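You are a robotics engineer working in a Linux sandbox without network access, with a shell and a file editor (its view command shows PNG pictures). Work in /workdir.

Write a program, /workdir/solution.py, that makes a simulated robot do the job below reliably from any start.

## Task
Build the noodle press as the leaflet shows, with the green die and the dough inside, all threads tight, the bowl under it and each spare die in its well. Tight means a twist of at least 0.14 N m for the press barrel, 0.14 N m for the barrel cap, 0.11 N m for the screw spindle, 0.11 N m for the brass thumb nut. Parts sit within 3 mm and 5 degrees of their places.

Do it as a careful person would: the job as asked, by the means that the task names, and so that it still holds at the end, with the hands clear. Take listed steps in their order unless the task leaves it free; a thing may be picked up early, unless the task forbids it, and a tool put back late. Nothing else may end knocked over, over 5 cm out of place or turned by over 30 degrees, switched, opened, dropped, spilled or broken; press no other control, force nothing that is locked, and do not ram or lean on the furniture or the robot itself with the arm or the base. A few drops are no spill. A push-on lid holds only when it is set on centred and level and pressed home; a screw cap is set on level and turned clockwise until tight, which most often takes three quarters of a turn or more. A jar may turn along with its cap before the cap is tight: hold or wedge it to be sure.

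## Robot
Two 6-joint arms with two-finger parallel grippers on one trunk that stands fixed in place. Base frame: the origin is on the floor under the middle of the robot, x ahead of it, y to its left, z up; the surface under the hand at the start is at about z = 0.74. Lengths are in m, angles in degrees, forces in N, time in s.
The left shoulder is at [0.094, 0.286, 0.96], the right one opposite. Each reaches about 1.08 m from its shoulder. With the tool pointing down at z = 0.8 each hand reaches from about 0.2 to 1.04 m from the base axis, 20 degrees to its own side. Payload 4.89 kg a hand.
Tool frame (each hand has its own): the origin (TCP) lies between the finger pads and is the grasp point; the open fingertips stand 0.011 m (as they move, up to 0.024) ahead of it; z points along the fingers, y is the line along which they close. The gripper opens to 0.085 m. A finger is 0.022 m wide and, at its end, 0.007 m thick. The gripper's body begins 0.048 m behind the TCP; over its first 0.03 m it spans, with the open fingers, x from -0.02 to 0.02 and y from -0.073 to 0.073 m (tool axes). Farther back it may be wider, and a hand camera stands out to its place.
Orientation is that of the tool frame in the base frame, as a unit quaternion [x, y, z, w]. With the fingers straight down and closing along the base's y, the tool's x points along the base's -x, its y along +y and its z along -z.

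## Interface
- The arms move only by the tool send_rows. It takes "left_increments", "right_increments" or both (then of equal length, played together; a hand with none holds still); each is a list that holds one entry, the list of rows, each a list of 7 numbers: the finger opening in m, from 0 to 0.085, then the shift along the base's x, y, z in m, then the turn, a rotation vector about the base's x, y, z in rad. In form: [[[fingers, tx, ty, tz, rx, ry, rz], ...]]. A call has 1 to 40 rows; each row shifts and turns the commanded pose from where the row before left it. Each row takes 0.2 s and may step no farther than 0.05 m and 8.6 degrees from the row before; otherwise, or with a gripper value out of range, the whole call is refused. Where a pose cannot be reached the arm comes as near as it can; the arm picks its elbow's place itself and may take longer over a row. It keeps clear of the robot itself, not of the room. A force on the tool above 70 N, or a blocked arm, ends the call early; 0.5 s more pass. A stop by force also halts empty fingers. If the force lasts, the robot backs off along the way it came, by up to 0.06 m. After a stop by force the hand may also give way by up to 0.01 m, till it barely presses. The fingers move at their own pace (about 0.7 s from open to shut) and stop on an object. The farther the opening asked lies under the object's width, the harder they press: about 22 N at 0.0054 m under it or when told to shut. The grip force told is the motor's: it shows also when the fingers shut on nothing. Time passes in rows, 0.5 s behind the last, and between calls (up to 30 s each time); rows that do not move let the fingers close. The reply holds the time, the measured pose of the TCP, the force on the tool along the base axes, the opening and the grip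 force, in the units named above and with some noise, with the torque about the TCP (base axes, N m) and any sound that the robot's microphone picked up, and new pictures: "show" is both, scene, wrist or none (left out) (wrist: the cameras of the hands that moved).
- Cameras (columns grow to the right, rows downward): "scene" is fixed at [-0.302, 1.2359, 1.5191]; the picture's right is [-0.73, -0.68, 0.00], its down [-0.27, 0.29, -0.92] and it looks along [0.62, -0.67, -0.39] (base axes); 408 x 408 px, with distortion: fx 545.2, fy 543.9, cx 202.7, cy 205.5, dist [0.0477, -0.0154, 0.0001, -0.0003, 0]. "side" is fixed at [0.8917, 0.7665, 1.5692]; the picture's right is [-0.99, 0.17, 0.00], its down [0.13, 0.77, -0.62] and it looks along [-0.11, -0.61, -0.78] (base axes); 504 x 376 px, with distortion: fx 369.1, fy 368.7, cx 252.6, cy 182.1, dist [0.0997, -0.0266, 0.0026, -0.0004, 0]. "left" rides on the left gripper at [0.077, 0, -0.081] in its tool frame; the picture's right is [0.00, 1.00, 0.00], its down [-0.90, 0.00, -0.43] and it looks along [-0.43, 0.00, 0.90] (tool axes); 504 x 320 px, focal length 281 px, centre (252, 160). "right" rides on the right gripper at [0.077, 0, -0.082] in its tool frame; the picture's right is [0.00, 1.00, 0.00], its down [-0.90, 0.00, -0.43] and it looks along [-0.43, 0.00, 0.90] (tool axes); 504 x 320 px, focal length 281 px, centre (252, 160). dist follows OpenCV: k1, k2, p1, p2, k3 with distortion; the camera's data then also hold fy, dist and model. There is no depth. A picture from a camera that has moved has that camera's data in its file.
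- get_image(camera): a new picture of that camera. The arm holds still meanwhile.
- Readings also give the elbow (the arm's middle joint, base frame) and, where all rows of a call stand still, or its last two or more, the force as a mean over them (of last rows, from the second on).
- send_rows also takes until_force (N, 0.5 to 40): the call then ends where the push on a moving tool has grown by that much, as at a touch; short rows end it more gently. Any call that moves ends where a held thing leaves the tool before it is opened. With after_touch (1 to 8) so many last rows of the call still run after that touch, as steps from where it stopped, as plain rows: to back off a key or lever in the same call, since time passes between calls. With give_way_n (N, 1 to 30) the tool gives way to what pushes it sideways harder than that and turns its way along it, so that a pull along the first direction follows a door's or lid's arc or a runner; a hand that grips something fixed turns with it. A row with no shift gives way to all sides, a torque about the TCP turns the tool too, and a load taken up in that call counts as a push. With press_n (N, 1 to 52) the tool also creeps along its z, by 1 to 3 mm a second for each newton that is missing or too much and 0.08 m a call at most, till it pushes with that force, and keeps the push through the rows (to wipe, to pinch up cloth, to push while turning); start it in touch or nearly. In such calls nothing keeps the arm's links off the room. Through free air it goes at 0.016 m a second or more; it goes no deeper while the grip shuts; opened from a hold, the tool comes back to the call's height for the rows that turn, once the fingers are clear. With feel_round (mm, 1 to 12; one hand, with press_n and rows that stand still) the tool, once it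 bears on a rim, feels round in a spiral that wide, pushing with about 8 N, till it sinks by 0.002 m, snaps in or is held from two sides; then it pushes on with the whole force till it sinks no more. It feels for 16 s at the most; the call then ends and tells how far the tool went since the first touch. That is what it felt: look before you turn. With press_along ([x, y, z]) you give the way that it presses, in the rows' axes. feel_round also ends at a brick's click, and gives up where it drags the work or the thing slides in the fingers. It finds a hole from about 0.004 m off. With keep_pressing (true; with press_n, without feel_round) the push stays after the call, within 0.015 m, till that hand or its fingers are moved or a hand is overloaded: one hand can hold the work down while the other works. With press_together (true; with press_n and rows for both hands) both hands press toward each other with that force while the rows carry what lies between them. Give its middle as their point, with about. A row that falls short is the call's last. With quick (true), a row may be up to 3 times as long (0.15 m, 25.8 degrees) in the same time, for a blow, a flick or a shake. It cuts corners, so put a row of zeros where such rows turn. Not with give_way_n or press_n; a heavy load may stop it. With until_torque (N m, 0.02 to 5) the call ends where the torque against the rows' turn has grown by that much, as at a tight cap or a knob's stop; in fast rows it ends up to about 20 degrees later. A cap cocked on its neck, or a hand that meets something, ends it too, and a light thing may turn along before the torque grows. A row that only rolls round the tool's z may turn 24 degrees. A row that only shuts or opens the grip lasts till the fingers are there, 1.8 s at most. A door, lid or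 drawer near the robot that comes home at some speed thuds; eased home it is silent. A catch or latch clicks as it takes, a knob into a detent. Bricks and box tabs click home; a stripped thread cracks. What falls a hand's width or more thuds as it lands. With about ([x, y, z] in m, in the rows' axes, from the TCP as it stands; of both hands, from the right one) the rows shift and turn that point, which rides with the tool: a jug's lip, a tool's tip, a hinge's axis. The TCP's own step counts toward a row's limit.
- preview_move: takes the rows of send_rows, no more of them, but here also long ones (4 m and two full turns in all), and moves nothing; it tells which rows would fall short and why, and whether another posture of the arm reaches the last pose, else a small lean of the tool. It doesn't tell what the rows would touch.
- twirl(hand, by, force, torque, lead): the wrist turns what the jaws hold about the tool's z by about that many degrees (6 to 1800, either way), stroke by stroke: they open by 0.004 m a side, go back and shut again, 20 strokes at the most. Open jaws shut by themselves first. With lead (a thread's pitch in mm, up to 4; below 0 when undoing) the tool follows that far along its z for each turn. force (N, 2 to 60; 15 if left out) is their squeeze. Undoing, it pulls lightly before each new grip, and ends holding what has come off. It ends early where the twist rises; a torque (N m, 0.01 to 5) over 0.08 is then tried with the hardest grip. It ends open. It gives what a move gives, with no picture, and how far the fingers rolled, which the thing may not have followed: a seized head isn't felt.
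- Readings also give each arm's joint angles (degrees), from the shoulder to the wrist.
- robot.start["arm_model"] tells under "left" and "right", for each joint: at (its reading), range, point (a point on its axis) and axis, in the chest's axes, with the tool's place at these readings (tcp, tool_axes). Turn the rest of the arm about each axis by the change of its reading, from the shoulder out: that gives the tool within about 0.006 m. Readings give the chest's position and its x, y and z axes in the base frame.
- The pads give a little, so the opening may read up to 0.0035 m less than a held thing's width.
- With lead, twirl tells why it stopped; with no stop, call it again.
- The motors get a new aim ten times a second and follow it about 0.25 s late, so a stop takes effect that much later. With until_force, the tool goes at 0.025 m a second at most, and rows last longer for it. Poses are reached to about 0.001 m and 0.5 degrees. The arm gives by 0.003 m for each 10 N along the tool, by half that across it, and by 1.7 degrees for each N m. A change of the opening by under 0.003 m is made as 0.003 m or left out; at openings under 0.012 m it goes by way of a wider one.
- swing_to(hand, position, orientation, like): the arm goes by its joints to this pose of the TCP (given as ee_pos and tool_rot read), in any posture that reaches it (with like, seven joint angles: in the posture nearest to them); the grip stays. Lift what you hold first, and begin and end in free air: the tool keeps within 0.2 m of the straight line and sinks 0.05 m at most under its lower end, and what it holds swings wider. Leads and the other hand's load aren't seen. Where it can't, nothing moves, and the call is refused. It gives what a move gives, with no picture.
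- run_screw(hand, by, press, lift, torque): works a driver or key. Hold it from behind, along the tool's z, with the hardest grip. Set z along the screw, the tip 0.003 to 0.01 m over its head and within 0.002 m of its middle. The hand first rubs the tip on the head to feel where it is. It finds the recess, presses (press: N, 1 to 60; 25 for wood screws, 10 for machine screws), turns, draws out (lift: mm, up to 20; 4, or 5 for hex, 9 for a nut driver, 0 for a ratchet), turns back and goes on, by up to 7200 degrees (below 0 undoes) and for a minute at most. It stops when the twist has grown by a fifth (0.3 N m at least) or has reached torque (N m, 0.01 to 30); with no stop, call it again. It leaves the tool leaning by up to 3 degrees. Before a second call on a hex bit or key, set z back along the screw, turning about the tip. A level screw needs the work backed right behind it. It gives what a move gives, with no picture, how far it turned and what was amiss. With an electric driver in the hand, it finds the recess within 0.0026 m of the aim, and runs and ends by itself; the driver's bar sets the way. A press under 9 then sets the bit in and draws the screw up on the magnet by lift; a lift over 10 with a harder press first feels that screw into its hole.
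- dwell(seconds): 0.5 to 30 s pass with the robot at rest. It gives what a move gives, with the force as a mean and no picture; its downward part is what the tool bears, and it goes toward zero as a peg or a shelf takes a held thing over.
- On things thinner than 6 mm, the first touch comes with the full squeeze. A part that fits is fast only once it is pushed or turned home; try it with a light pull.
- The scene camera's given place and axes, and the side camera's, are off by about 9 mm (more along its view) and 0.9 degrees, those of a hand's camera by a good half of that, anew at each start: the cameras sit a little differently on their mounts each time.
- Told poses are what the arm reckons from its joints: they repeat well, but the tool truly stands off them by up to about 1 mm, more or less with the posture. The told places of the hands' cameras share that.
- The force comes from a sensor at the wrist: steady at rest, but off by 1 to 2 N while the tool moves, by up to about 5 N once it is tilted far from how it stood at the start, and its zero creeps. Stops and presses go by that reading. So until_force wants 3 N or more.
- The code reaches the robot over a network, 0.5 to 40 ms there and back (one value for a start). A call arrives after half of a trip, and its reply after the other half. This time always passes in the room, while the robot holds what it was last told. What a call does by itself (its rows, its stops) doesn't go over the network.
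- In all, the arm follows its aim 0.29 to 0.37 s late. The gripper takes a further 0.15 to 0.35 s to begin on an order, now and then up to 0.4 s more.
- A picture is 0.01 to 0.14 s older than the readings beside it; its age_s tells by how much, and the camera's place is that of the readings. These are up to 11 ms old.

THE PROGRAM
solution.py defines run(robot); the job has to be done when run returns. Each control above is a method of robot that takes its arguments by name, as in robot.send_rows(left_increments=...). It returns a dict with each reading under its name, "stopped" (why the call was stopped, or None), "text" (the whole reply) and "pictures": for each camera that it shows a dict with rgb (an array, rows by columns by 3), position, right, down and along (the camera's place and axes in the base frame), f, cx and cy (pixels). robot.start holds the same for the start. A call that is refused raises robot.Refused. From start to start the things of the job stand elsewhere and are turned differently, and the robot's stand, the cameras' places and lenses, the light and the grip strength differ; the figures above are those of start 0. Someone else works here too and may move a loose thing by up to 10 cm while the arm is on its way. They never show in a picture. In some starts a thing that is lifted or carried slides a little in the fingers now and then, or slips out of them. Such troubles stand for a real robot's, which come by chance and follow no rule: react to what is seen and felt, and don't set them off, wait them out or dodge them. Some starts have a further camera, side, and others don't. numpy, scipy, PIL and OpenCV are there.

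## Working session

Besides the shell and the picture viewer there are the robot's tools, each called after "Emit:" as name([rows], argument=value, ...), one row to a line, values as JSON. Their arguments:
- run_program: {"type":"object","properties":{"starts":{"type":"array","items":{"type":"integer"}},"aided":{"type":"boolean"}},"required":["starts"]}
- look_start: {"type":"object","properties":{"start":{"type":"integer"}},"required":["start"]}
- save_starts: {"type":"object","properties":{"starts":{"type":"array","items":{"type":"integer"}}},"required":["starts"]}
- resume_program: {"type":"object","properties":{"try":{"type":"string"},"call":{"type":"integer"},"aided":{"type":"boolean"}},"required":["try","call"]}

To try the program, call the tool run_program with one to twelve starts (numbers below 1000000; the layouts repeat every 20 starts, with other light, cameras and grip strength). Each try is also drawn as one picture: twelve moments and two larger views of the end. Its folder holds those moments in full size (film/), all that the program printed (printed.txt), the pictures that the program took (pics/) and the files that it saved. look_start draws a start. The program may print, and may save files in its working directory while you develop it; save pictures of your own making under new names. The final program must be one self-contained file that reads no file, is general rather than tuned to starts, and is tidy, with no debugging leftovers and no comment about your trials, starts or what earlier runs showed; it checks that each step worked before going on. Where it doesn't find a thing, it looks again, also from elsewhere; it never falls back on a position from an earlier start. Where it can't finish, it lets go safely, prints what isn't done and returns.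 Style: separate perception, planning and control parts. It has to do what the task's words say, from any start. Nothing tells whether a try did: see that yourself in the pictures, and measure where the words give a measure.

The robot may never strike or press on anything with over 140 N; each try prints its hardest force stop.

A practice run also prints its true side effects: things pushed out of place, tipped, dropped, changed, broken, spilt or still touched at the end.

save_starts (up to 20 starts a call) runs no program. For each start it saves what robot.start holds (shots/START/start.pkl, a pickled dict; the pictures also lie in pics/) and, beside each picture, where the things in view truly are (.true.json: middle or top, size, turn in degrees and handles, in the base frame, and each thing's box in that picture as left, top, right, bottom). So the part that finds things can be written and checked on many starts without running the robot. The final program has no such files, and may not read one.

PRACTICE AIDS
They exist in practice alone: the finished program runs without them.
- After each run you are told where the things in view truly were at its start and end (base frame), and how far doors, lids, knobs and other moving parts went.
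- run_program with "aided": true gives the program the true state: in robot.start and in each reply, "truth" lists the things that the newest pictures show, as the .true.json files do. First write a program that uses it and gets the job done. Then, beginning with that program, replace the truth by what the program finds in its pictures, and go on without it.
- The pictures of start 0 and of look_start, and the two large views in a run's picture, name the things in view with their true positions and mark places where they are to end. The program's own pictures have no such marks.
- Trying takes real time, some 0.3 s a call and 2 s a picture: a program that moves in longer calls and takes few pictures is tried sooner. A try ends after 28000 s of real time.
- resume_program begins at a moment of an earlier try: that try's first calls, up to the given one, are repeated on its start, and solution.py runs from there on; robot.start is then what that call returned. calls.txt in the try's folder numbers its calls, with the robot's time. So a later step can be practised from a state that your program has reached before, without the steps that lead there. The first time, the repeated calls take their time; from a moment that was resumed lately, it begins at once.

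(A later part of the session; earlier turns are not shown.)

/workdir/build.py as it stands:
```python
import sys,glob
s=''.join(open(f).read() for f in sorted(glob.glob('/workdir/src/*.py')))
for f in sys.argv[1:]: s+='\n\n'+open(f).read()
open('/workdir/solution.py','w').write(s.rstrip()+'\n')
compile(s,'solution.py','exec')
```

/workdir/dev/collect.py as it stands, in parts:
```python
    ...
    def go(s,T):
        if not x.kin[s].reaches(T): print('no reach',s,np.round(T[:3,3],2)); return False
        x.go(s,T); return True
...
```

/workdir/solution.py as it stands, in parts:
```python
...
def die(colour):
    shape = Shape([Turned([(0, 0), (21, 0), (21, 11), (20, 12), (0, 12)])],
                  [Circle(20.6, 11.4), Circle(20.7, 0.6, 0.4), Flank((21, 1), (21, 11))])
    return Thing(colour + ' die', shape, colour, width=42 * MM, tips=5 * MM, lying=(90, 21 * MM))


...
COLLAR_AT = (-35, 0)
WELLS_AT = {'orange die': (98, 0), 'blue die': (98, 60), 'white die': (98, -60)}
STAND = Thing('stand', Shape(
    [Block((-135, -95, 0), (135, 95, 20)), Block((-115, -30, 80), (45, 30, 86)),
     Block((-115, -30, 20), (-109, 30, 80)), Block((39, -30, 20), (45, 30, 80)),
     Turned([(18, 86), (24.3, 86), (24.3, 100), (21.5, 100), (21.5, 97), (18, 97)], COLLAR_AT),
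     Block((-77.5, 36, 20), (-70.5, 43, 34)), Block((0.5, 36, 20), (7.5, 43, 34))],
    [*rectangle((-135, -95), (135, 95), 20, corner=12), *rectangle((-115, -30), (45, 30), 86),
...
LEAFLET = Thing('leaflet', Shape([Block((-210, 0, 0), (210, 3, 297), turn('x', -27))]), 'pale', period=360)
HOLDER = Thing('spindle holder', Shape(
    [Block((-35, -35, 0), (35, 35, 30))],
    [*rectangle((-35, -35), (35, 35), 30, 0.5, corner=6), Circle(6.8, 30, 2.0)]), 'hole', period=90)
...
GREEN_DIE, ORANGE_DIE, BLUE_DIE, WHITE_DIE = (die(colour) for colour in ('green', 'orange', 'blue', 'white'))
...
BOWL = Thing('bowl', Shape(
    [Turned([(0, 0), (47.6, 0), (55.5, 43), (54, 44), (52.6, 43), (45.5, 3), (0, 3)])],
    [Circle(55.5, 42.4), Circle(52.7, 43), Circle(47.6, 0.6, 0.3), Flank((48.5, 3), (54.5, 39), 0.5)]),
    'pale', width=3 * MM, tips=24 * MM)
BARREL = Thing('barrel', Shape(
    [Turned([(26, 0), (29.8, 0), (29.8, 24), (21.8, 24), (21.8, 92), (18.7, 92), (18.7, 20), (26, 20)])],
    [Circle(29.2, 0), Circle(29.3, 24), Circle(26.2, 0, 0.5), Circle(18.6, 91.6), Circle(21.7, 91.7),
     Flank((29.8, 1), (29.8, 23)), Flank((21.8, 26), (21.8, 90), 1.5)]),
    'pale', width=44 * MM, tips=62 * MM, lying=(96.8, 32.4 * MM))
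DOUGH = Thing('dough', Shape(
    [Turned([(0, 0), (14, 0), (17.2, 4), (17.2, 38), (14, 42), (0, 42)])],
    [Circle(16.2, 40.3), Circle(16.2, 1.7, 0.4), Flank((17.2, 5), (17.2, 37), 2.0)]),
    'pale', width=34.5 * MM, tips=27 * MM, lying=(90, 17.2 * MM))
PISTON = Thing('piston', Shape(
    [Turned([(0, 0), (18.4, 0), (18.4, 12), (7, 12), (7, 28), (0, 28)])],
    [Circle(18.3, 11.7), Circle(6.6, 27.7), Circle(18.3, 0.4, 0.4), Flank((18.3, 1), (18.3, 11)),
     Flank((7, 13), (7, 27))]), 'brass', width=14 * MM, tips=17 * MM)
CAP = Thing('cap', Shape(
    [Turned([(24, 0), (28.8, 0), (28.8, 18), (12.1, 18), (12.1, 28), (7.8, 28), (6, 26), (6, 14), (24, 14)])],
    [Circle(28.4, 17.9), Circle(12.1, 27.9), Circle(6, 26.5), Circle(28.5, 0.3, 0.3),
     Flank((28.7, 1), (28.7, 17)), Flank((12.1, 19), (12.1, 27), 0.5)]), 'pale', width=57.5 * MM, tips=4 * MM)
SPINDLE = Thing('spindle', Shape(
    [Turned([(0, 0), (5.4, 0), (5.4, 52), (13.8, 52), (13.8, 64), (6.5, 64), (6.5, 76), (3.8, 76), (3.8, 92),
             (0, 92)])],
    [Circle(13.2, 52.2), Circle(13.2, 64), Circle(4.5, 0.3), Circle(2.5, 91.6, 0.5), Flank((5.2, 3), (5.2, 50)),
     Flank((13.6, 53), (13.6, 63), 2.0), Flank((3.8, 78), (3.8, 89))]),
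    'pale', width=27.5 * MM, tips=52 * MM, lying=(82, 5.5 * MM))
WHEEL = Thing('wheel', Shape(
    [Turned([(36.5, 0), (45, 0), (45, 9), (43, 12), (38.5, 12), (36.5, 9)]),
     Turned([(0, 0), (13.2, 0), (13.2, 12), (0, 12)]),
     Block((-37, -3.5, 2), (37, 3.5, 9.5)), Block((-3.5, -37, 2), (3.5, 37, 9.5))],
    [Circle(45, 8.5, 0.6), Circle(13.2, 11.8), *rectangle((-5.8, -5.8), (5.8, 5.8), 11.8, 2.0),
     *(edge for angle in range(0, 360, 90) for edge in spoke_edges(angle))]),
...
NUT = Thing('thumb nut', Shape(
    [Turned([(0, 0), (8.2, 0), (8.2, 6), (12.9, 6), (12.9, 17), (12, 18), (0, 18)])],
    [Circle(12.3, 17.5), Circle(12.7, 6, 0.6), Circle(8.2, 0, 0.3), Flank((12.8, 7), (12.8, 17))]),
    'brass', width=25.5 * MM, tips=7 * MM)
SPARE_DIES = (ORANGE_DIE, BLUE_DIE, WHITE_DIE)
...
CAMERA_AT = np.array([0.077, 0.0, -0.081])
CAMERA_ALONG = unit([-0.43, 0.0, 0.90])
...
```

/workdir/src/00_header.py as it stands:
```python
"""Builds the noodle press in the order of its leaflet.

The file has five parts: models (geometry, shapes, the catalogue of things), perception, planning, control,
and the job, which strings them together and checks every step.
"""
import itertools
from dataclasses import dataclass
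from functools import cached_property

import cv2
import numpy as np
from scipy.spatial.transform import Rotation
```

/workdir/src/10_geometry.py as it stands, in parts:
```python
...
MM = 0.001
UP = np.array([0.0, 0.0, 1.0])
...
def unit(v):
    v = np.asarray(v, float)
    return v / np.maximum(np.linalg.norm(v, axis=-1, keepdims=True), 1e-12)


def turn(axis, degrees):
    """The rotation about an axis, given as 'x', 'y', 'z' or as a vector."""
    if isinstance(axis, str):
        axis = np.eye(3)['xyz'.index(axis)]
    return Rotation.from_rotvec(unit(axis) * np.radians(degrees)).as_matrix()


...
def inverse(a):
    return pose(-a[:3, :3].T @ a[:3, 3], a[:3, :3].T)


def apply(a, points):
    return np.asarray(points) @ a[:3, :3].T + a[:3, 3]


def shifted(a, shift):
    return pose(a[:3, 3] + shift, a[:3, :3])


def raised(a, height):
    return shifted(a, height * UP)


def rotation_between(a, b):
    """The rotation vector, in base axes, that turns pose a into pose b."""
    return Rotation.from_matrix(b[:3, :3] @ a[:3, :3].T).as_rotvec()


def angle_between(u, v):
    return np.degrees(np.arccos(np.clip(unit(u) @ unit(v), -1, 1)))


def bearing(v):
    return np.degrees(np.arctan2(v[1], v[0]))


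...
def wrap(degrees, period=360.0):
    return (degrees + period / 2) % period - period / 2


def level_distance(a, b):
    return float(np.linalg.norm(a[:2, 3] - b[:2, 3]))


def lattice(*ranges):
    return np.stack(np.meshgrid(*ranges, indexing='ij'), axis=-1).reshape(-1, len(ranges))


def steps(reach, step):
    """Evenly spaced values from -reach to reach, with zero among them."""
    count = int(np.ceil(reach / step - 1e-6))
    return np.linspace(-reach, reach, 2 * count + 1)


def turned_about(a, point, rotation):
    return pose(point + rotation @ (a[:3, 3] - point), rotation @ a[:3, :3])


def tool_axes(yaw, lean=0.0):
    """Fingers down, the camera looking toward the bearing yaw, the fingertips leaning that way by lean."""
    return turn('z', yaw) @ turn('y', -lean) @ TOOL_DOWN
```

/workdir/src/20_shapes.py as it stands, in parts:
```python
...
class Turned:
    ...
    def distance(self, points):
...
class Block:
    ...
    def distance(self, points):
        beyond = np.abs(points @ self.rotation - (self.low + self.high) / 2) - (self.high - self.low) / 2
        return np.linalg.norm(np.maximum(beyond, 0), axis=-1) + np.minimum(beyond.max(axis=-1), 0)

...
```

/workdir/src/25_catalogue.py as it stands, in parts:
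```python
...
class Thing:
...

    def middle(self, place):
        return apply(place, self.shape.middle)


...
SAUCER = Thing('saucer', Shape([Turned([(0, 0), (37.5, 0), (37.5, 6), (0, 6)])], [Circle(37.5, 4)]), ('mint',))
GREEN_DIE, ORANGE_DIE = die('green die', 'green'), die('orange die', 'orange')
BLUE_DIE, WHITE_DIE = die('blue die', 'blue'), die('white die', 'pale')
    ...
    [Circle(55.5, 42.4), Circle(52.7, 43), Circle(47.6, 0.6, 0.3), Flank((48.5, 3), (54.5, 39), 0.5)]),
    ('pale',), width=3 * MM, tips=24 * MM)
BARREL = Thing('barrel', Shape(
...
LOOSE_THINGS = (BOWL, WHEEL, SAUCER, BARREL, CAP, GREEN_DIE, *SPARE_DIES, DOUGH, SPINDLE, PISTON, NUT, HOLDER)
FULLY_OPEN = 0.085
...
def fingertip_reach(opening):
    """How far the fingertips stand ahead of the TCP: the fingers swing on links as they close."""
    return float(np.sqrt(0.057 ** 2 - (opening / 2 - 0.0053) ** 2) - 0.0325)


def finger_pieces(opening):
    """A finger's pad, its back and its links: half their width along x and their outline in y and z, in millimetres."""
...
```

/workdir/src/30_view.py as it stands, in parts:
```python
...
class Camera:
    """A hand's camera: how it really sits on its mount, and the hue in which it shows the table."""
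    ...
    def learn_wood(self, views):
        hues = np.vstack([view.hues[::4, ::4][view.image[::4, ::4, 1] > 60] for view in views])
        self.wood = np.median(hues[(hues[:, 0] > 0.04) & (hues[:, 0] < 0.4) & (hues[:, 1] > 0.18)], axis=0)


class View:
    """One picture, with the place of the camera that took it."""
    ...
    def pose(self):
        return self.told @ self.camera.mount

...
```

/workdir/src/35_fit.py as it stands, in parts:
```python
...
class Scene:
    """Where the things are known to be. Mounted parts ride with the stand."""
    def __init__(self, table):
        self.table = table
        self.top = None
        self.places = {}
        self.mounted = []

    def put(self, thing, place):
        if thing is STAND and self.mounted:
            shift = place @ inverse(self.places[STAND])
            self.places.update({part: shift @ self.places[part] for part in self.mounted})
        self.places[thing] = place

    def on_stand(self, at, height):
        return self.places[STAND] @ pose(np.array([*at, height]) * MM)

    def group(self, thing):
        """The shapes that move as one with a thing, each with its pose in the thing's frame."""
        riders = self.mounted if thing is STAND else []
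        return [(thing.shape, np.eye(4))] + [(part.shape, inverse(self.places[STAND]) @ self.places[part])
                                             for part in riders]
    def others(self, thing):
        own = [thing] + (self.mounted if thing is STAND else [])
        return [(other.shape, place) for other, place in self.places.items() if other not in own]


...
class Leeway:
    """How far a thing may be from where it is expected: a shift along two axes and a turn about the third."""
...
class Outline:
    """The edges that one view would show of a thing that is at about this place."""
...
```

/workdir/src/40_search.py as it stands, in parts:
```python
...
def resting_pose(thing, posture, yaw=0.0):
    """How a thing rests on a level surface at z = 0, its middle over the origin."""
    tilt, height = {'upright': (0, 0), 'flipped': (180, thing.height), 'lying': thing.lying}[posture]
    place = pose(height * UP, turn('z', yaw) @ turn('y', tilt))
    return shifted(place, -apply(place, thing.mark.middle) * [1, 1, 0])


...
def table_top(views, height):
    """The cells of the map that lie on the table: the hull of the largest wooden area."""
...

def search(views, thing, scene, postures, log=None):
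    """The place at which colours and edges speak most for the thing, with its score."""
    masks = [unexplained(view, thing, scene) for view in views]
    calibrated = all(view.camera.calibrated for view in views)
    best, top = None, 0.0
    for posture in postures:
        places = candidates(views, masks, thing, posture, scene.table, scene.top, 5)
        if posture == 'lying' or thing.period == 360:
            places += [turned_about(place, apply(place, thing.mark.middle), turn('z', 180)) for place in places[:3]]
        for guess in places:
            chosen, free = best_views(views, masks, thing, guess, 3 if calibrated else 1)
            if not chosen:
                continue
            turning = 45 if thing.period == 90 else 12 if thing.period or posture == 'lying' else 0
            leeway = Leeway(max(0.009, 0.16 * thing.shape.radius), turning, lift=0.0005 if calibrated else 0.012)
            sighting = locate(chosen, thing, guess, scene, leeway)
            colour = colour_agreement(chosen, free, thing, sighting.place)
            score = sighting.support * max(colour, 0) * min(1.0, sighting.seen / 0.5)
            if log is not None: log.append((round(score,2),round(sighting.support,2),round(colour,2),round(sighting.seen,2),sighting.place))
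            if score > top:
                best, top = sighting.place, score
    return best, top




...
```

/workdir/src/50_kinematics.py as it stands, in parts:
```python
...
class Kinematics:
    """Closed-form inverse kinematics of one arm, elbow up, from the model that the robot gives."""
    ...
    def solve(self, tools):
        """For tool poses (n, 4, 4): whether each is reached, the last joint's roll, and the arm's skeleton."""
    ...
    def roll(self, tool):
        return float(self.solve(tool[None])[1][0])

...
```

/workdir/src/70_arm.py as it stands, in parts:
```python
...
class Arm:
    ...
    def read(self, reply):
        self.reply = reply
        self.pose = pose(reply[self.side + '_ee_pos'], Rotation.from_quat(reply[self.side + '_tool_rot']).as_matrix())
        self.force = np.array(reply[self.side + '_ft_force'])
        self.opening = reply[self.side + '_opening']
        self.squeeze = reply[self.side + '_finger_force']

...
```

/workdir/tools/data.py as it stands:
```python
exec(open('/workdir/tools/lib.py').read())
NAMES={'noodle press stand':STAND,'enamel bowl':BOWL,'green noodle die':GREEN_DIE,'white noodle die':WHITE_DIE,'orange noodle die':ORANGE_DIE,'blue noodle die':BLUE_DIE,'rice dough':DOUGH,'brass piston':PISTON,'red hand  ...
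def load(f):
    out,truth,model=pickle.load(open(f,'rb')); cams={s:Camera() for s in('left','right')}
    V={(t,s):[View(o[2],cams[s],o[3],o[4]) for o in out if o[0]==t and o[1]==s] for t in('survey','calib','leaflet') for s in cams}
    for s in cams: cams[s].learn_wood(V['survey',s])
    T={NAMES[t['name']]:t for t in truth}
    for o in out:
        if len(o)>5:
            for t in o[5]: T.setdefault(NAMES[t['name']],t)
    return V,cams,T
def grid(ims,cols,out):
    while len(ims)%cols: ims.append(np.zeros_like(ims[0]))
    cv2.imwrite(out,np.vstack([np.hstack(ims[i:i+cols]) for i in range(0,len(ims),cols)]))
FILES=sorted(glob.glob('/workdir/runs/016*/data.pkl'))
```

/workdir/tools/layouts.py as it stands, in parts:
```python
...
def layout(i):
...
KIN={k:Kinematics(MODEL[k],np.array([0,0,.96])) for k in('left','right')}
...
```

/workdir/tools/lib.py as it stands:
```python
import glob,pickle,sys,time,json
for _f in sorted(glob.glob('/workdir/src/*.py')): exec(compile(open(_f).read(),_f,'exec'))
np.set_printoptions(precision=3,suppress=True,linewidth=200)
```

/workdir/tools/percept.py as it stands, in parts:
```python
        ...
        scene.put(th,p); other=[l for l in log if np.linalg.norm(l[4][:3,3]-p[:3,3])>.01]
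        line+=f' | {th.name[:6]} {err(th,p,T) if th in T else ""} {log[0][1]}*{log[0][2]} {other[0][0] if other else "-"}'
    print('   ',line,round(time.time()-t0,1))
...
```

```bash
cd /workdir && sed -i 's/from functools import cached_property/from functools import cached_property, lru_cache/' src/00_header.py && cat > src/55_room.py <<'EOF'
# ----------------------------------------------------------------------------
# Planning: the room round a hand, and routes through it
# ----------------------------------------------------------------------------
FAR = 0.05
HAND_BOXES = [((-20, -73, -78), (20, 73, -56)), ((-38, -38, -140), (38, 38, -80)),
              ((30, -19, -118), (99, 19, -84)), ((-58, -22, -123), (-33, 22, -82))]
ARM_RADIUS = 0.06


@lru_cache(maxsize=None)
def hand_surface(opening):
    """Points on the hand, in the tool frame, and the extra room that each of them needs."""
    groups = []
    for index, (depth, outline) in enumerate(finger_pieces(opening)):
        spacing, extra = (4.0, 0.0) if index < 2 else (10.0, 2.0)
        corners = np.array(outline)
        border = np.vstack([np.linspace(a, b, int(np.linalg.norm(b - a) / spacing) + 1, endpoint=False)
                            for a, b in zip(corners, np.roll(corners, 1, axis=0))])
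        points = [(x, side * y, z) for x in steps(depth, 1.9 * spacing) for y, z in border for side in (-1, 1)]
        groups.append((np.array(points), extra))
    for low, high in HAND_BOXES:
        points = lattice(*(np.linspace(a, b, int((b - a) / 18) + 2) for a, b in zip(low, high)))
        groups.append((points[(np.isclose(points, low) | np.isclose(points, high)).any(axis=1)], 4.0))
    return (np.vstack([points for points, _ in groups]) * MM,
            np.concatenate([np.full(len(points), extra) for points, extra in groups]) * MM)


@dataclass
class Load:
    """A thing between the fingers."""
    thing: Thing
    in_hand: np.ndarray     # its pose in the tool frame

    def surface(self):
        points = self.thing.shape.corners
        return apply(self.in_hand, points[::len(points) // 150 + 1])


def posture_of(tool, kinematics):
    """A tool pose as position, swing of the fingers from straight down, and yaw within the wrist's range."""
    swing = unit(np.cross(-UP, tool[:3, 2])) * np.radians(angle_between(-UP, tool[:3, 2]))
    yaw, outward = bearing(-Rotation.from_rotvec(-swing).apply(tool[:3, 0])), kinematics.outward(tool[:3, 3])
    return np.r_[tool[:3, 3], swing, outward + wrap(yaw - outward)]


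def sweep(first, last, stride):
    """Tool poses from one posture to another, at most stride and 8 degrees apart, easing in and out."""
    change = last - first
    strides = max(np.linalg.norm(change[:3]) / stride, (np.degrees(np.linalg.norm(change[3:6])) + abs(change[6])) / 8)
    speeds = np.ones(int(strides) + 3 if strides > 0.3 else 1)
    speeds[[0, -1]] = 0.5
    postures = first + np.outer(np.cumsum(speeds) / speeds.sum(), change)
    return [pose(p[:3], Rotation.from_rotvec(p[3:6]).as_matrix() @ tool_axes(p[6])) for p in postures]


class Workspace:
    """Tells how near one arm comes to the things of the scene, and finds it a clear way."""
    CEILING = 0.40

    def __init__(self, side, kinematics, scene):
        self.side, self.kinematics, self.scene = side, kinematics, scene
        self.sign = 1 if side == 'left' else -1

    def distances(self, points, without=()):
        """How far the points are from the table and the things, counted up to FAR beyond an arm's radius."""
        distances = np.minimum(points[..., 2] - self.scene.table, FAR + ARM_RADIUS)
        low, high = points.reshape(-1, 3).min(axis=0), points.reshape(-1, 3).max(axis=0)
        for thing, place in self.scene.places.items():
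            middle, reach = thing.middle(place), thing.shape.radius + FAR + ARM_RADIUS
            if thing not in without and np.linalg.norm(np.clip(middle, low, high) - middle) < reach:
                near = np.linalg.norm(points - middle, axis=-1) < thing.shape.radius + distances
                distances[near] = np.minimum(distances[near], thing.shape.distance(apply(inverse(place), points[near])))
        return distances

    def reached(self, tools):
        return self.kinematics.solve(tools)[0] & (self.sign * tools[:, 1, 3] > -0.3)

    def gaps(self, tools, opening, without=(), load=None):
        """For each tool pose, the free room at points all over the hand, the arm and the load."""
        points, extra = hand_surface(round(opening, 3))
        if load:
            carried = load.surface()
            points, extra = np.vstack([points, carried]), np.r_[extra, np.zeros(len(carried))]
            without = (*without, load.thing)
        joints = self.kinematics.solve(tools)[2]
        limbs = np.concatenate([joints[:, :-1] + f * np.diff(joints, axis=1) for f in np.linspace(0.2, 1, 5)], axis=1)
        cloud = np.concatenate([points @ tools[:, :3, :3].transpose(0, 2, 1) + tools[:, None, :3, 3], limbs], axis=1)
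        return np.minimum(self.distances(cloud, without) - np.r_[extra, np.full(limbs.shape[1], ARM_RADIUS)], FAR)

    def room(self, tools, opening, without=(), load=None):
        """The least gap over some tool poses; negative where one of them is out of reach."""
        tools = np.array(tools)
        return float(self.gaps(tools, opening, without, load).min()) if self.reached(tools).all() else -1.0

    def line(self, start, goal, stride):
        return sweep(posture_of(start, self.kinematics), posture_of(goal, self.kinematics), stride)

    def lifted(self, tool, height):
        """The pose at that height over this one, drawn toward the shoulder as far as the reach demands."""
        inward = unit((self.kinematics.base - tool[:3, 3]) * [1, 1, 0])
        poses = np.array([shifted(tool, max(height - tool[2, 3], 0) * UP + pull * inward)
                          for pull in np.arange(0, 0.2, 0.015)])
        return poses[self.reached(poses).argmax()]

    def cruising_height(self, start, goal, load):
        """The TCP's height at which the hand passes over all that stands near its way, but for the leaflet."""
        way = np.linspace(start[:2, 3], goal[:2, 3], 12)
        tops = [apply(place, thing.shape.corners)[:, 2].max() for thing, place in self.scene.places.items()
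                if thing is not LEAFLET and not (load and thing is load.thing)
                and np.linalg.norm(way - thing.middle(place)[:2], axis=1).min() < thing.shape.radius + 0.15]
        hanging = [0.025] + [-(load.surface() @ tool[2, :3]).min() for tool in (start, goal) if load]
        return max([self.scene.table + 0.04, *tops]) + 0.025 + max(hanging)

    def route(self, start, goal, opening, load=None):
        """Tool poses that lead up, across and down to the goal clear of everything, or None."""
        stride = 0.03 if load else 0.045
        ends = [float(self.gaps(tool[None], opening, load=load).min()) for tool in (start, goal)]
        lowest = min(start[2, 3], goal[2, 3])
        cruise = max(self.cruising_height(start, goal, load), lowest)
        heights = [cruise, *np.arange(cruise + 0.03, self.scene.table + self.CEILING, 0.03),
                   *np.arange(cruise - 0.02, lowest - 0.02, -0.02)]
        for margin, height in itertools.product((0.022, 0.012, 0.004), heights):
            over_start, over_goal = self.lifted(start, height), self.lifted(goal, height)
            legs = [(start, over_start, min(ends[0] - 2 * MM, margin)), (over_start, over_goal, margin),
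                    (over_goal, goal, min(ends[1] - 2 * MM, margin))]
            if all(self.passable(a, b, opening, load, needed) for a, b, needed in legs):
                return [tool for a, b, _ in legs if not np.allclose(a, b) for tool in self.line(a, b, stride)]
        return None

    def passable(self, start, goal, opening, load, needed):
        tools = np.array(self.line(start, goal, 0.012))
        return np.allclose(start, goal) or (
            self.reached(tools).all() and np.abs(np.diff(self.kinematics.solve(tools)[1])).max(initial=0) < 40
            and self.gaps(tools, opening, load=load).min() >= needed)

    def vantage(self, point, distance, opening, yaw=0.0):
        """A tool pose from which the camera looks at a point as steeply as it can, or None."""
        for steep, turned in itertools.product((0, 12, 25, 40), (0, 45, -45, 90, -90, 135, -135)):
            axes = tool_axes(self.kinematics.outward(point) + wrap(yaw + turned), steep - 25.5)
            tool = pose(point - axes @ (CAMERA_AT + distance * CAMERA_ALONG), axes)
            if self.room([tool], opening) > 0.025:
                return tool
        return None


EOF
cat > src/60_plan.py <<'EOF'
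# ----------------------------------------------------------------------------
# Planning: how to take a thing and by which legs to bring it to its berth
# ----------------------------------------------------------------------------
HOVER = 0.055


@dataclass(eq=False)
class Grip:
    tool: np.ndarray        # the tool's pose in the thing's frame
    width: float
    ajar: float             # the opening with which the fingers come and go
    cost: float = 0.0


def grip_at(tips, axes, width, cost=0.0, slack=12 * MM):
    """The grip that brings the middle between the fingertips' ends to the point tips."""
    return Grip(pose(np.array(tips) - fingertip_reach(width) * axes[:, 2], axes), width, width + slack, cost)


@lru_cache(maxsize=None)
def grips_of(thing):
    """The ways to hold a thing, the best first. The first is the one from straight above."""
    if thing is BOWL:
        return [grip_at((0, -52 * MM, 28 * MM), turn('x', 9.5) @ turn('y', lean) @ tool_axes(yaw), thing.width,
                        abs(lean) / 30, slack=16 * MM) for lean in (0, 15, -15, 30, -30) for yaw in (0, 180)]
    grips = [grip_at(thing.tips * UP, tool_axes(45 if thing is WHEEL else 0), thing.width, slack=11 * MM)]
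    for (width, height), lean, depth in itertools.product(thing.waists, (15, 28, 42, 52, 65, 90, 115, 132), (10, 6, 3)):
        for axes in (tool_axes(0, lean), tool_axes(0, -lean)):
            cost = 0.5 + min(lean, 52) / 50 + lean / 400 + (10 - depth) / 8
            grips.append(grip_at((height * UP + depth * axes[:, 2]) * MM, axes, width * MM, cost))
    return sorted(grips, key=lambda grip: grip.cost)


@dataclass(eq=False)
class Berth:
    """A place to which a thing can be brought, and its way there from free air."""
    way: list
    support: Thing = None   # what it rests on, if not the table
    upright_only: bool = False

    @property
    def place(self):
        return self.way[-1]


@dataclass
class Stance:
    """One arm's hold on a thing at one place. The spin turns the grip about the thing's axis."""
    space: Workspace
    grip: Grip
    spin: float
    cost: float

    def tool(self, place):
        return place @ pose(rotation=turn('z', self.spin)) @ self.grip.tool


@dataclass
class Leg:
    pick: Stance
    drop: Stance
    berth: Berth


def backed(tool, distance):
    return shifted(tool, -distance * tool[:3, 2])


def table_berth(place):
    return Berth([raised(place, 0.03), place])


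def holder_berth(scene):
    place = raised(scene.places[HOLDER], 5 * MM)
    return Berth([raised(place, 36 * MM), place], HOLDER)


class Planner:
    """Chooses arm and grip for a thing and, where no single leg will do, a place to put it down in between."""
    STEEPEST_LEAN = 68

    def __init__(self, scene, spaces):
        self.scene, self.spaces = scene, spaces

    def stance(self, space, thing, grip, way, in_hand=None):
        """The best spin for a hand that holds the thing all along a way and has it at the way's end, or None."""
        spins = np.arange(0, 360, thing.period or 15)
        holds = np.array([pose(rotation=turn('z', spin)) for spin in spins]) @ (
            grip.tool if in_hand is None else inverse(in_hand))
        tools = way[-1] @ holds
        beyond = 5 * MM * unit((way[-1][:3, 3] - space.kinematics.base) * [1, 1, 0])
        carrying = np.array([place @ holds for place in way])
        coming = np.array([tools @ pose(-distance * UP) for distance in (0, 0.012, 0.03)])
        fit = -tools[:, 2, 2] > np.cos(np.radians(self.STEEPEST_LEAN))
        for poses in (*carrying, *coming):
            fit &= space.reached(poses) & space.reached(pose(beyond) @ poses)
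        costs = (np.abs(space.kinematics.solve(tools)[1]) / 150) ** 4 + 1.5 * (1 + tools[:, 2, 2])
        for poses, opening, without in ((carrying[::-1], grip.width, (thing,)), (coming, grip.ajar, (thing,))):
            for each in poses:
                if not fit.any():
                    return None
                gaps = space.gaps(each[fit], opening, without)
                costs[fit] += (np.clip(1 - gaps / 0.014, 0, 1) ** 3).sum(axis=1) / 25
                fit[fit] = gaps.min(axis=1) > 0.8 * MM
        if not fit.any() or self.in_own_way(thing, grip):
            return None
        best = np.flatnonzero(fit)[costs[fit].argmin()]
        stretch = np.linalg.norm((tools[best, :3, 3] - space.kinematics.base)[:2])
        return Stance(space, grip, float(spins[best]), float(costs[best] + stretch))

    @staticmethod
    @lru_cache(maxsize=None)
    def in_own_way(thing, grip):
        """Whether the open hand would touch the very thing that it comes for."""
        points = hand_surface(round(grip.ajar, 3))[0]
        return min(thing.shape.distance(apply(backed(grip.tool, d), points)).min() for d in (0, 0.01, 0.02)) < 0

    def picks(self, thing, place, grips):
        """For each grip and arm that can take the thing at this place, the stance."""
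        for grip, space in itertools.product(grips, self.spaces):
            stance = self.stance(space, thing, grip, [raised(place, 0.02), place])
            if stance:
                yield stance

    def best_leg(self, thing, picks, berths):
        best, least = None, np.inf
        for (rank, berth), pick in itertools.product(enumerate(berths), picks):
            cost = pick.cost + pick.grip.cost + 0.4 * rank
            if cost < least and (not berth.upright_only or pick.grip is grips_of(thing)[0]):
                drop = self.stance(pick.space, thing, pick.grip, berth.way)
                if drop and cost + drop.cost < least:
                    best, least = Leg(pick, drop, berth), cost + drop.cost
        return best

    def direct_leg(self, thing, place, berths):
        grips = grips_of(thing)[:1] if berths[0].upright_only else grips_of(thing)
        return self.best_leg(thing, list(self.picks(thing, place, grips)), berths)

    def free_spots(self, thing, near):
        """Points of the table with room for the thing and a hand, apart from each other, the handiest first."""
        spots = lattice(np.arange(0.40, 0.84, 0.02), steps(0.46, 0.02), [self.scene.table])
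        room = np.full(len(spots), 0.1)
        for other, place in self.scene.places.items():
            for height in (0.004, 0.015, 0.03) if other is not thing else ():
                room = np.minimum(room, other.shape.distance(apply(inverse(place), spots + height * UP)))
        cells = np.round((spots[:, :2] - MAP_CORNER) / MAP_CELL).astype(int)
        inland = cv2.distanceTransform(self.scene.top, cv2.DIST_L2, 3)[cells[:, 1], cells[:, 0]] * MAP_CELL
        costs = np.linalg.norm(spots - near, axis=1) + np.abs(spots[:, 0] - 0.6) - 5 * room
        chosen = []
        for spot in (spots[i] for i in np.argsort(costs) if room[i] > thing.shape.radius + 0.015 and inland[i] > 0.1):
            if all(np.linalg.norm(spot - other) > 0.09 for other in chosen):
                chosen.append(spot)
        return chosen[:8]

    def upright_stops(self, thing, near):
        if thing is SPINDLE:
            return [holder_berth(self.scene)] if HOLDER in self.scene.places else []
        yaws = (0, 30, 60) if thing.period else (0,)
        return [table_berth(pose(spot, turn('z', yaw))) for spot in self.free_spots(thing, near) for yaw in yaws]

    def lying_stops(self, thing, near):
        return [table_berth(shifted(resting_pose(thing, 'lying', yaw), spot))
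                for spot in (self.free_spots(thing, near) if thing.lying else ()) for yaw in (180, 135, 225, 90, 270)]

    def next_leg(self, thing, berths):
        """The first leg of the shortest chain that ends in one of the berths, or None."""
        place = self.scene.places[thing]
        leg = self.direct_leg(thing, place, berths)
        if leg:
            return leg
        picks = sorted(self.picks(thing, place, grips_of(thing)), key=lambda pick: pick.cost + pick.grip.cost)
        uprights = [stop for stop in self.upright_stops(thing, place[:3, 3])
                    if self.direct_leg(thing, stop.place, berths)]
        for stop in uprights:
            leg = self.best_leg(thing, picks, [stop])
            if leg:
                return leg
        for stop in self.lying_stops(thing, place[:3, 3]) if uprights else ():
            leg = self.best_leg(thing, picks, [stop])
            if leg and self.direct_leg(thing, stop.place, uprights[:2]):
                return leg
        return None


EOF
cat > src/65_leaflet.py <<'EOF'
# ----------------------------------------------------------------------------
# Planning: the leaflet's steps. Heights are those of a part's foot over the table, in millimetres
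# ----------------------------------------------------------------------------
@dataclass
class Step:
    thing: Thing
    fitting: str            # how the part goes home
    at: tuple               # where on the stand
    entry: float            # from here it comes straight down
    touch: float            # here it first bears on the press, or is let go
    home: float
    pitch: float = 0.0

    def berths(self, scene):
        if self.fitting == 'slide':
            return [Berth([scene.on_stand((self.at[0], y), z) for y, z in
                           ((-100, self.entry + 40), (-100, self.entry), (stop, self.entry), (stop, self.home))], STAND)
                    for stop in (-25, -35, -45, -55)]
        lowest = self.touch if self.fitting == 'feed' else self.home
        return [Berth([scene.on_stand(self.at, z) for z in (self.entry, lowest)], STAND, upright_only=True)]


STEPS = [*(Step(die, 'set', WELLS_AT[die.name], 34, 16, 16) for die in SPARE_DIES),
         Step(BOWL, 'slide', COLLAR_AT, 27, 20, 20),
         Step(GREEN_DIE, 'set', COLLAR_AT, 114, 97, 97),
         Step(BARREL, 'screw', COLLAR_AT, 124, 98.3, 89, pitch=3),
         Step(DOUGH, 'feed', COLLAR_AT, 194, 158, 109),
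         Step(PISTON, 'feed', COLLAR_AT, 194, 166.6, 151),
         Step(CAP, 'screw', COLLAR_AT, 194, 178.4, 169, pitch=3),
         Step(SPINDLE, 'screw', COLLAR_AT, 207, 192.8, 181, pitch=4),
         Step(WHEEL, 'key', COLLAR_AT, 280, 257, 247.7),
         Step(NUT, 'screw', COLLAR_AT, 280, 267.8, 260, pitch=1.3)]


EOF
cat > tools/plan.py <<'EOF'
import sys; ARGS=sys.argv[1:]; sys.argv=sys.argv[:1]
exec(open('/workdir/tools/layouts.py').read())
LF={}
for i,f in enumerate(FILES):
    out,truth,_=pickle.load(open(f,'rb'))
    for t in truth+[t for o in out for t in o[5]]:
        if t['name']=='leaflet': LF[i]=pose([*t['centre'][:2],.74],turn('z',t['yaw']))@pose([0,-.0965,0])
PARK={k:pose([.35,.55*g,1.04],tool_axes(0)) for k,g in(('left',1),('right',-1))}
def lean(t): return round(angle_between(-UP,t[:3,2]))
for i in map(int,ARGS or range(20)):
    t0=time.time(); sc,T=layout(i)
    if i in LF: sc.places[LEAFLET]=LF[i]
    sc.top=np.zeros(MAP_SIZE[::-1],np.uint8); sc.top[35:465,35:300]=1
    spaces=[Workspace(k,KIN[k],sc) for k in KIN]; P=Planner(sc,spaces); line=f'{i}:'; at=dict(PARK)
    for st in STEPS:
        th=st.thing; line+=f' | {th.name[:6]}'
        for n in range(4):
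            B=st.berths(sc); leg=P.next_leg(th,B)
            if not leg: line+=' NOPLAN'; break
            sp=leg.pick.space; pl=sc.places[th]; a=leg.pick.tool(pl); b=leg.drop.tool(leg.berth.way[0]); g=leg.pick.grip
            r1=sp.route(at[sp.side],backed(a,HOVER),g.ajar); r2=sp.route(raised(a,.02),b,g.width,Load(th,inverse(g.tool)))
            line+=f" {sp.side[0]}{lean(a)}>{lean(b)}"+('' if r1 else ' NOROUTE1')+('' if r2 else ' NOROUTE2')+(f'(c{leg.pick.cost:.0f},{leg.drop.cost:.0f})' if max(leg.pick.cost,leg.drop.cost)>3.5 else '')
            at=dict(PARK); at[sp.side]=backed(leg.drop.tool(leg.berth.place),.03)
            sc.places[th]=leg.berth.place
            if leg.berth in B:
                if th is BOWL: line+=f' stop{B.index(leg.berth)}'
                break
        sc.places[th]=sc.on_stand(st.at,st.home)
    print(line,round(time.time()-t0,1),flush=True)
EOF
python3 tools/plan.py 0 1 2 3
```

```text
0: | orange r0>0 | blue d r0>0 | white  r0>0 | bowl l9>9 stop0 | green  r0>0 l0>0 | barrel l45>52 l0>0 | dough l0>0 | piston l0>0 | cap l0>0 | spindl r30>52 l0>0 | wheel l0>0 | thumb  l0>0 19.6
1: | orange r0>0 | blue d r0>0 | white  l0>0 | bowl l9>9 stop0 | green  l0>0 | barrel l45>52 l0>0 | dough l0>0 | piston l0>0 | cap l0>0 | spindl r54>28 r0>0 | wheel r0>0 | thumb  r0>0 16.0
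2: | orange r0>0 | blue d r0>0 | white  r0>0 | bowl l9>9 stop0 | green  r0>0 l0>0 | barrel l45>52 l0>0 | dough l28>28 l0>0 | piston l0>0 | cap l0>0 | spindl r54>28 l0>0 | wheel NOPLAN | thumb  NOPLAN 28.5
3: | orange r0>0 | blue d r0>0 | white  r0>0 | bowl l9>9 stop0 | green  r0>0 | barrel l55>42 l0>0 | dough l0>0 | piston l0>0 | cap r0>0 | spindl l54>28 r0>0 | wheel r0>0 | thumb  r0>0 19.8
```

```bash
cd /workdir && sed -i 's/beyond = 5 \* MM/beyond = 2 * MM/' src/60_plan.py && sed -i "s/COLLAR_AT, 280,/COLLAR_AT, 279,/" src/65_leaflet.py && (python3 tools/plan.py 2 4 5 6 7 8 9 10 11 > /tmp/p1.txt & python3 tools/plan.py 12 13 14 15 16 17 18 19 > /tmp/p2.txt; wait; cat /tmp/p1.txt /tmp/p2.txt)
```

```text
2: | orange r0>0 | blue d r0>0 | white  r0>0 | bowl l9>9 stop0 | green  r0>0 l0>0 | barrel l45>52 l0>0 | dough l28>28 l0>0 | piston l0>0 | cap l0>0 | spindl r54>28 l0>0 | wheel r0>0 l0>0 | thumb  NOPLAN 31.0
4: | orange r0>0 | blue d r0>0 | white  r0>0 | bowl l9>9 stop0 | green  r0>0 | barrel l45>52 l0>0 | dough r0>0 | piston l0>0 | cap r0>0 | spindl r54>28 r0>0 | wheel r0>0 | thumb  r0>0 21.4
5: | orange r0>0 | blue d r0>0 | white  r0>0 | bowl l9>9 stop0 | green  r0>0 | barrel l57>42 l0>0 | dough l15>15 l0>0 | piston l0>0 | cap l0>0 | spindl r40>42 l0>0 | wheel l0>0 | thumb  r0>0 l0>0 28.3
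6: | orange r0>0 | blue d r0>0 | white  r0>0 | bowl l9>9 stop0 | green  l15>15 l0>0 | barrel l45>52 NOROUTE1 l0>0 | dough l0>0 | piston l0>0 | cap l0>0 | spindl r40>42 r0>0 | wheel r0>0 | thumb  r0>0 30.4
7: | orange r0>0 | blue d r0>0 | white  r0>0 | bowl l9>9 stop0 | green  r0>0 | barrel l7>16 l32>65 l0>0 | dough l28>28 l0>0 | piston l0>0 | cap l0>0 | spindl r40>42 r0>0 | wheel r0>0 | thumb  r0>0 30.0
8: | orange r0>0 | blue d r0>0 | white  r0>0 | bowl l9>9 stop0 | green  r0>0 | barrel l55>42 l0>0 | dough l0>0 | piston l15>15 l0>0 | cap l0>0 | spindl r54>28 r0>0 | wheel r0>0 | thumb  r0>0 l0>0 30.8
9: | orange r0>0 | blue d r0>0 | white  r0>0 | bowl l9>9 stop0 | green  r0>0 | barrel l45>52 l0>0 | dough r0>0 | piston l0>0 r0>0 | cap r0>0 | spindl r40>42 r0>0 | wheel r0>0 | thumb  r0>0 25.1
10: | orange r0>0 | blue d r0>0 | white  r0>0 | bowl l9>9 stop0 | green  r0>0 | barrel l55>42 l0>0 | dough l0>0 | piston l0>0 | cap l0>0 | spindl r40>42 r0>0 | wheel r0>0 | thumb  l0>0 20.6
11: | orange r0>0 | blue d r0>0 | white  r0>0 | bowl l9>9 stop0 | green  r0>0 | barrel l55>42 l0>0 | dough l0>0 | piston r0>0 | cap l0>0 | spindl r40>42 r0>0 | wheel r0>0 | thumb  r0>0 17.9
12: | orange r0>0 | blue d r0>0 | white  r0>0 | bowl r9>9 stop0 | green  r0>0 | barrel l32>65 l0>0 | dough l0>0 | piston l0>0 | cap l0>0 | spindl r17>65 r0>0 | wheel r0>0 | thumb  l0>0 20.5
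13: | orange r0>0 | blue d r0>0 | white  r0>0 | bowl l9>9 stop0 | green  r0>0 | barrel l32>65 l0>0 | dough l0>0 | piston l0>0 | cap r0>0 | spindl r54>28 r0>0 | wheel r0>0 | thumb  r0>0 19.4
14: | orange r0>0 | blue d r0>0 | white  r0>0 | bowl l9>9 stop0 | green  r0>0 | barrel l55>42 l0>0 | dough l0>0 | piston l28>28 l0>0 | cap l0>0 | spindl r54>28 r0>0 | wheel r0>0 | thumb  r0>0 21.3
15: | orange r0>0 l0>0 | blue d r0>0 | white  l0>0 | bowl r18>18 stop1 | green  r0>0 | barrel l32>65 l0>0 | dough l0>0 | piston l0>0 | cap l0>0 | spindl r22>65 r0>0 | wheel r0>0 | thumb  NOPLAN 27.3
16: | orange r0>0 | blue d r0>0 | white  r0>0 | bowl l9>9 stop0 | green  r0>0 | barrel l55>42 l0>0 | dough l0>0 | piston l0>0 | cap r0>0 | spindl r40>42 r0>0 | wheel r0>0 | thumb  r0>0 19.0
17: | orange r0>0 | blue d r0>0 | white  r0>0 | bowl l9>9 stop0 | green  r0>0 | barrel l17>7 l45>52 l0>0 | dough l15>15 l0>0 | piston l0>0 | cap l0>0 | spindl r40>42 l0>0 | wheel r0>0 l0>0 | thumb  l0>0 32.1
18: | orange r0>0 | blue d r0>0 | white  r0>0 | bowl r9>9 stop0 | green  r0>0 | barrel l45>52 l0>0 | dough l0>0 | piston l15>15 l0>0 | cap r0>0 | spindl r40>42 r0>0 | wheel r0>0 | thumb  r0>0 22.5
19: | orange r0>0 | blue d r0>0 | white  r0>0 | bowl r9>9 stop0 | green  r0>0 | barrel l45>52 l0>0 | dough l0>0 | piston l0>0 | cap l0>0 | spindl r30>52 r0>0 | wheel r0>0 | thumb  r0>0 17.6
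```

```bash
cd /workdir && python3 - <<'EOF'
s=open('src/60_plan.py').read()
a=s.index("@dataclass(eq=False)\nclass Berth"); b=s.index("    @staticmethod\n    @lru_cache")
s=s[:a]+'''@dataclass(eq=False)
class Berth:
    """A place to which a thing can be brought, with its way there from free air."""
    way: list               # poses in the support's frame
    support: Thing = None   # what it rests on, if not the table
    from_above: bool = False

    def poses(self, scene):
        return [scene.places[self.support] @ place for place in self.way] if self.support else self.way


@dataclass
class Stance:
    """One arm's hold on a thing at one place. The spin turns the hold about the thing's axis."""
    space: Workspace
    grip: Grip
    spin: float
    cost: float

    def tool(self, place, in_hand=None):
        return place @ pose(rotation=turn('z', self.spin)) @ (self.grip.tool if in_hand is None else inverse(in_hand))


@dataclass
class Leg:
    pick: Stance
    berth: Berth


def backed(tool, distance):
    return shifted(tool, -distance * tool[:3, 2])


def table_berth(place):
    return Berth([raised(place, 0.025), place])


HOLDER_BERTH = Berth([pose(40 * MM * UP), pose(5 * MM * UP)], HOLDER)


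class Planner:
    """Chooses arm and grip for a thing and, where no single leg will do, a place to put it down in between."""
    STEEPEST_LEAN = 68

    def __init__(self, scene, spaces):
        self.scene, self.spaces = scene, spaces

    def stance(self, space, thing, grip, way, in_hand=None, now=None):
        """The best spin for a hand that holds the thing all along a way and lets go at its end, or None."""
        spins = np.arange(0, 360, thing.period or 15)
        holds = np.array([Stance(space, grip, spin, 0).tool(np.eye(4), in_hand) for spin in spins])
        tools = way[-1] @ holds
        beyond = pose(2 * MM * unit((way[-1][:3, 3] - space.kinematics.base) * [1, 1, 0]))
        phases = ([(place @ holds, grip.width) for place in reversed(way)]
                  + [(tools @ pose(-distance * UP), grip.ajar) for distance in (0, 0.01, 0.022)])
        fit = -tools[:, 2, 2] > np.cos(np.radians(self.STEEPEST_LEAN))
        costs = (np.abs(space.kinematics.solve(tools)[1]) / 150) ** 4 + 1.5 * (1 + tools[:, 2, 2])
        if now is not None:
            costs += 0.3 * (np.linalg.norm(tools[:, :3, :3] - now[:3, :3], axis=(1, 2)) > 0.18)
        for poses, _ in phases:
            if fit.any():
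                fit &= space.reached(poses) & space.reached(beyond @ poses)
        for poses, opening in phases:
            if fit.any():
                gaps = space.gaps(poses[fit], opening, (thing,))
                costs[fit] += (np.clip(1 - gaps / 0.014, 0, 1) ** 3).sum(axis=1) / 25
                fit[fit] = gaps.min(axis=1) > 0.8 * MM
        if not fit.any() or self.in_own_way(thing, grip):
            return None
        best = np.flatnonzero(fit)[costs[fit].argmin()]
        stretch = np.linalg.norm((tools[best, :3, 3] - space.kinematics.base)[:2])
        return Stance(space, grip, float(spins[best]), float(costs[best] + stretch))

'''+s[b:]
s=s.replace("""            if cost < least and (not berth.upright_only or pick.grip is grips_of(thing)[0]):
                drop = self.stance(pick.space, thing, pick.grip, berth.way)
                if drop and cost + drop.cost < least:
                    best, least = Leg(pick, drop, berth), cost + drop.cost""","""            if cost < least and (not berth.from_above or pick.grip is grips_of(thing)[0]):
                drop = self.stance(pick.space, thing, pick.grip, berth.poses(self.scene))
                if drop and cost + drop.cost < least:
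                    best, least = Leg(pick, berth), cost + drop.cost""")
s=s.replace("berths[0].upright_only","berths[0].from_above")
s=s.replace("return [holder_berth(self.scene)] if","return [HOLDER_BERTH] if")
s=s.replace("if self.direct_leg(thing, stop.place, berths)]","if self.direct_leg(thing, stop.poses(self.scene)[-1], berths)]")
s=s.replace("self.direct_leg(thing, stop.place, uprights[:2])","self.direct_leg(thing, stop.way[-1], uprights[:2])")
s=s.rstrip()+'''

    def stop_for(self, space, load, grip, near):
        """A berth in which a thing that is in hand can be put down, or None."""
        stops = self.upright_stops(load.thing, near) + self.lying_stops(load.thing, near)
        return next((stop for stop in stops
                     if self.stance(space, load.thing, grip, stop.poses(self.scene), load.in_hand)), None)

    def bowl_push(self, spaces):
        """An arm and its tool poses for pushing the bowl against the pins with both fingers, or None."""
        start = apply(inverse(self.scene.places[STAND]), self.scene.places[BOWL][:3, 3])[1] / MM - 10
        leans = sorted(itertools.product(steps(24, 6), repeat=2), key=lambda pair: np.abs(pair).sum())
        for (first, last), space, yaw in itertools.product(leans, spaces, (90, 270)):
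            tools = []
            for y, lean in np.linspace((start, first), (5, last), int((5 - start) / 1.5) + 1):
                axes = turn('x', lean) @ tool_axes(yaw)
                touch = self.scene.on_stand((COLLAR_AT[0], y - 56), 63)
                tools.append(touch @ backed(pose(rotation=axes), fingertip_reach(PUSH_OPENING) - 15 * MM))
            if space.room([raised(tools[0], 0.03), *tools[::3], tools[-1]], PUSH_OPENING, (BOWL,)) > 1.5 * MM:
                return space, tools
        return None


'''
s=s.replace("HOVER = 0.055\n","PUSH_OPENING = 0.06\n")
open('src/60_plan.py','w').write(s)

s=open('src/65_leaflet.py').read()
a=s.index("    def berths"); b=s.index("STEPS = ")
s=s[:a]+'''    def spot(self, height, y=0.0):
        return pose(np.array([self.at[0], self.at[1] + y, height]) * MM)

    @cached_property
    def berths(self):
        if self.fitting == 'slide':
            return [Berth([self.spot(self.entry + 30, -100), self.spot(self.entry, -100), self.spot(self.entry, stop),
                           self.spot(self.home, stop)], STAND) for stop in (-25, -35, -45, -55)]
        lowest = self.touch if self.fitting == 'feed' else self.home
        return [Berth([self.spot(self.entry), self.spot(lowest)], STAND, from_above=True)]


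'''+s[b:]
open('src/65_leaflet.py','w').write(s)

s=open('src/55_room.py').read()
s=s.replace('''    def vantage(self, point, distance, opening, yaw=0.0):''','''    def hover(self, tool, opening):
        """The pose on the fingers' line of approach from which the camera has a good view of their goal."""
        poses = [shifted(tool, -distance * tool[:3, 2]) for distance in np.arange(0.02, 0.061, 0.005)]
        clear = list(itertools.takewhile(lambda p: self.room([p], opening) > 1.5 * MM, poses))
        return (clear or poses[:1])[-1]

    def vantage(self, point, distance, opening, load=None, yaw=0.0):''')
s=s.replace("if self.room([tool], opening) > 0.025:","if self.room([tool], opening, load=load) > 0.025:")
open('src/55_room.py','w').write(s)

s=open('src/35_fit.py').read()
s=s.replace("""        self.mounted = []

""","""        self.mounted = []
        self.lost = {}      # for each thing that has gone astray, where it was last

""",1)
s=s.replace("""        self.places[thing] = place

""","""        self.places[thing] = place
        self.lost.pop(thing, None)

    def lose(self, thing):
        self.lost[thing] = thing.middle(self.places[thing])
        if thing not in (STAND, LEAFLET):
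            del self.places[thing]

""",1)
s=s.replace("""        own = [thing] + (self.mounted if thing is STAND else [])
        return [(other.shape, place) for other, place in self.places.items() if other not in own]""","""        apart = [thing, *self.lost] + (self.mounted if thing is STAND or STAND in self.lost else [])
        return [(other.shape, place) for other, place in self.places.items() if other not in apart]""")
open('src/35_fit.py','w').write(s)
s=open('src/40_search.py').read()
s=s.replace(", postures, log=None):",", postures):")
s=''.join(l for l in s.splitlines(True) if 'log is not None' not in l)
open('src/40_search.py','w').write(s.rstrip()+'\n\n\n')
EOF
cat > src/70_arm.py <<'EOF'
# ----------------------------------------------------------------------------
# Control: one arm and its hand
# ----------------------------------------------------------------------------
class Mishap(Exception):
    """A move or a check went wrong. The job looks again and tries anew."""


class Arm:
    """Sends rows to one arm and keeps its commanded pose, which every row builds on."""
    ROWS_PER_CALL = 40

    def __init__(self, robot, space):
        self.robot, self.space, self.side = robot, space, space.side
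        self.camera = Camera()
        self.load, self.grip = None, None
        self.read(robot.start)
        self.aim = self.pose.copy()
        self.jaws = min(self.opening, FULLY_OPEN)

    def read(self, reply):
        self.pose = pose(reply[self.side + '_ee_pos'], Rotation.from_quat(reply[self.side + '_tool_rot']).as_matrix())
        self.opening = reply[self.side + '_opening']
        self.squeeze = reply[self.side + '_finger_force']
        return reply.get('stopped')

    def picture(self):
        return View(self.robot.get_image(camera=self.side)['pictures'][self.side], self.camera, self.pose, self.opening)

    def send(self, poses, **options):
        """Runs through the poses, one row each. Returns why the robot stopped early, or None."""
        for first in range(0, len(poses), self.ROWS_PER_CALL):
            rows, aim = [], self.aim
            for target in poses[first:first + self.ROWS_PER_CALL]:
                step = [*(target[:3, 3] - aim[:3, 3]), *rotation_between(aim, target)]
                rows.append([float(value) for value in (self.jaws, *step)])
                aim = target
            stopped = self.read(self.robot.send_rows(**{self.side + '_increments': [rows]}, **options))
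            self.aim = self.pose.copy() if stopped or 'press_n' in options else aim
            if stopped:
                return stopped
        return None

    def holds(self, width):
        return abs(self.opening - width) < 2.4 * MM and self.squeeze > 0.5

    def check_load(self):
        if self.load and not self.holds(self.grip.width):
            raise Mishap(f'the {self.load.thing.name} left the fingers')

    def follow(self, poses):
        """Runs through free air and comes to rest at the last pose."""
        stopped = self.send([*poses, poses[-1]])
        self.check_load()
        if stopped or np.linalg.norm(self.pose[:3, 3] - self.aim[:3, 3]) > 6 * MM:
            self.aim = self.pose.copy()
            raise Mishap(f'the {self.side} arm fell short: {stopped}')

    def glide(self, goal, stride=0.015):
        self.follow(self.space.line(self.aim, goal, stride))

    def travel(self, goal):
        """Goes to the goal by a way that is clear of all known things."""
        width = self.grip.width if self.load else max(self.opening, self.jaws)
        route = self.space.route(self.aim, goal, width, self.load)
        if route is None:
            raise Mishap(f'the {self.side} arm has no clear way')
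        self.follow(route or [goal])

    def probe(self, poses, force):
        """Runs slowly through the poses until the tool touches something. Returns whether it did."""
        stopped = self.send(poses, until_force=force)
        self.check_load()
        return stopped is not None

    def feel_toward(self, goal, force=3.0, stride=1.5 * MM):
        return self.probe(self.space.line(self.aim, goal, stride), force)

    def feel_round(self, force, millimetres):
        """Presses down and circles on a rim until the load sinks in."""
        self.send([self.aim] * 3, press_n=force, feel_round=millimetres, press_along=[0, 0, -1])
        self.check_load()

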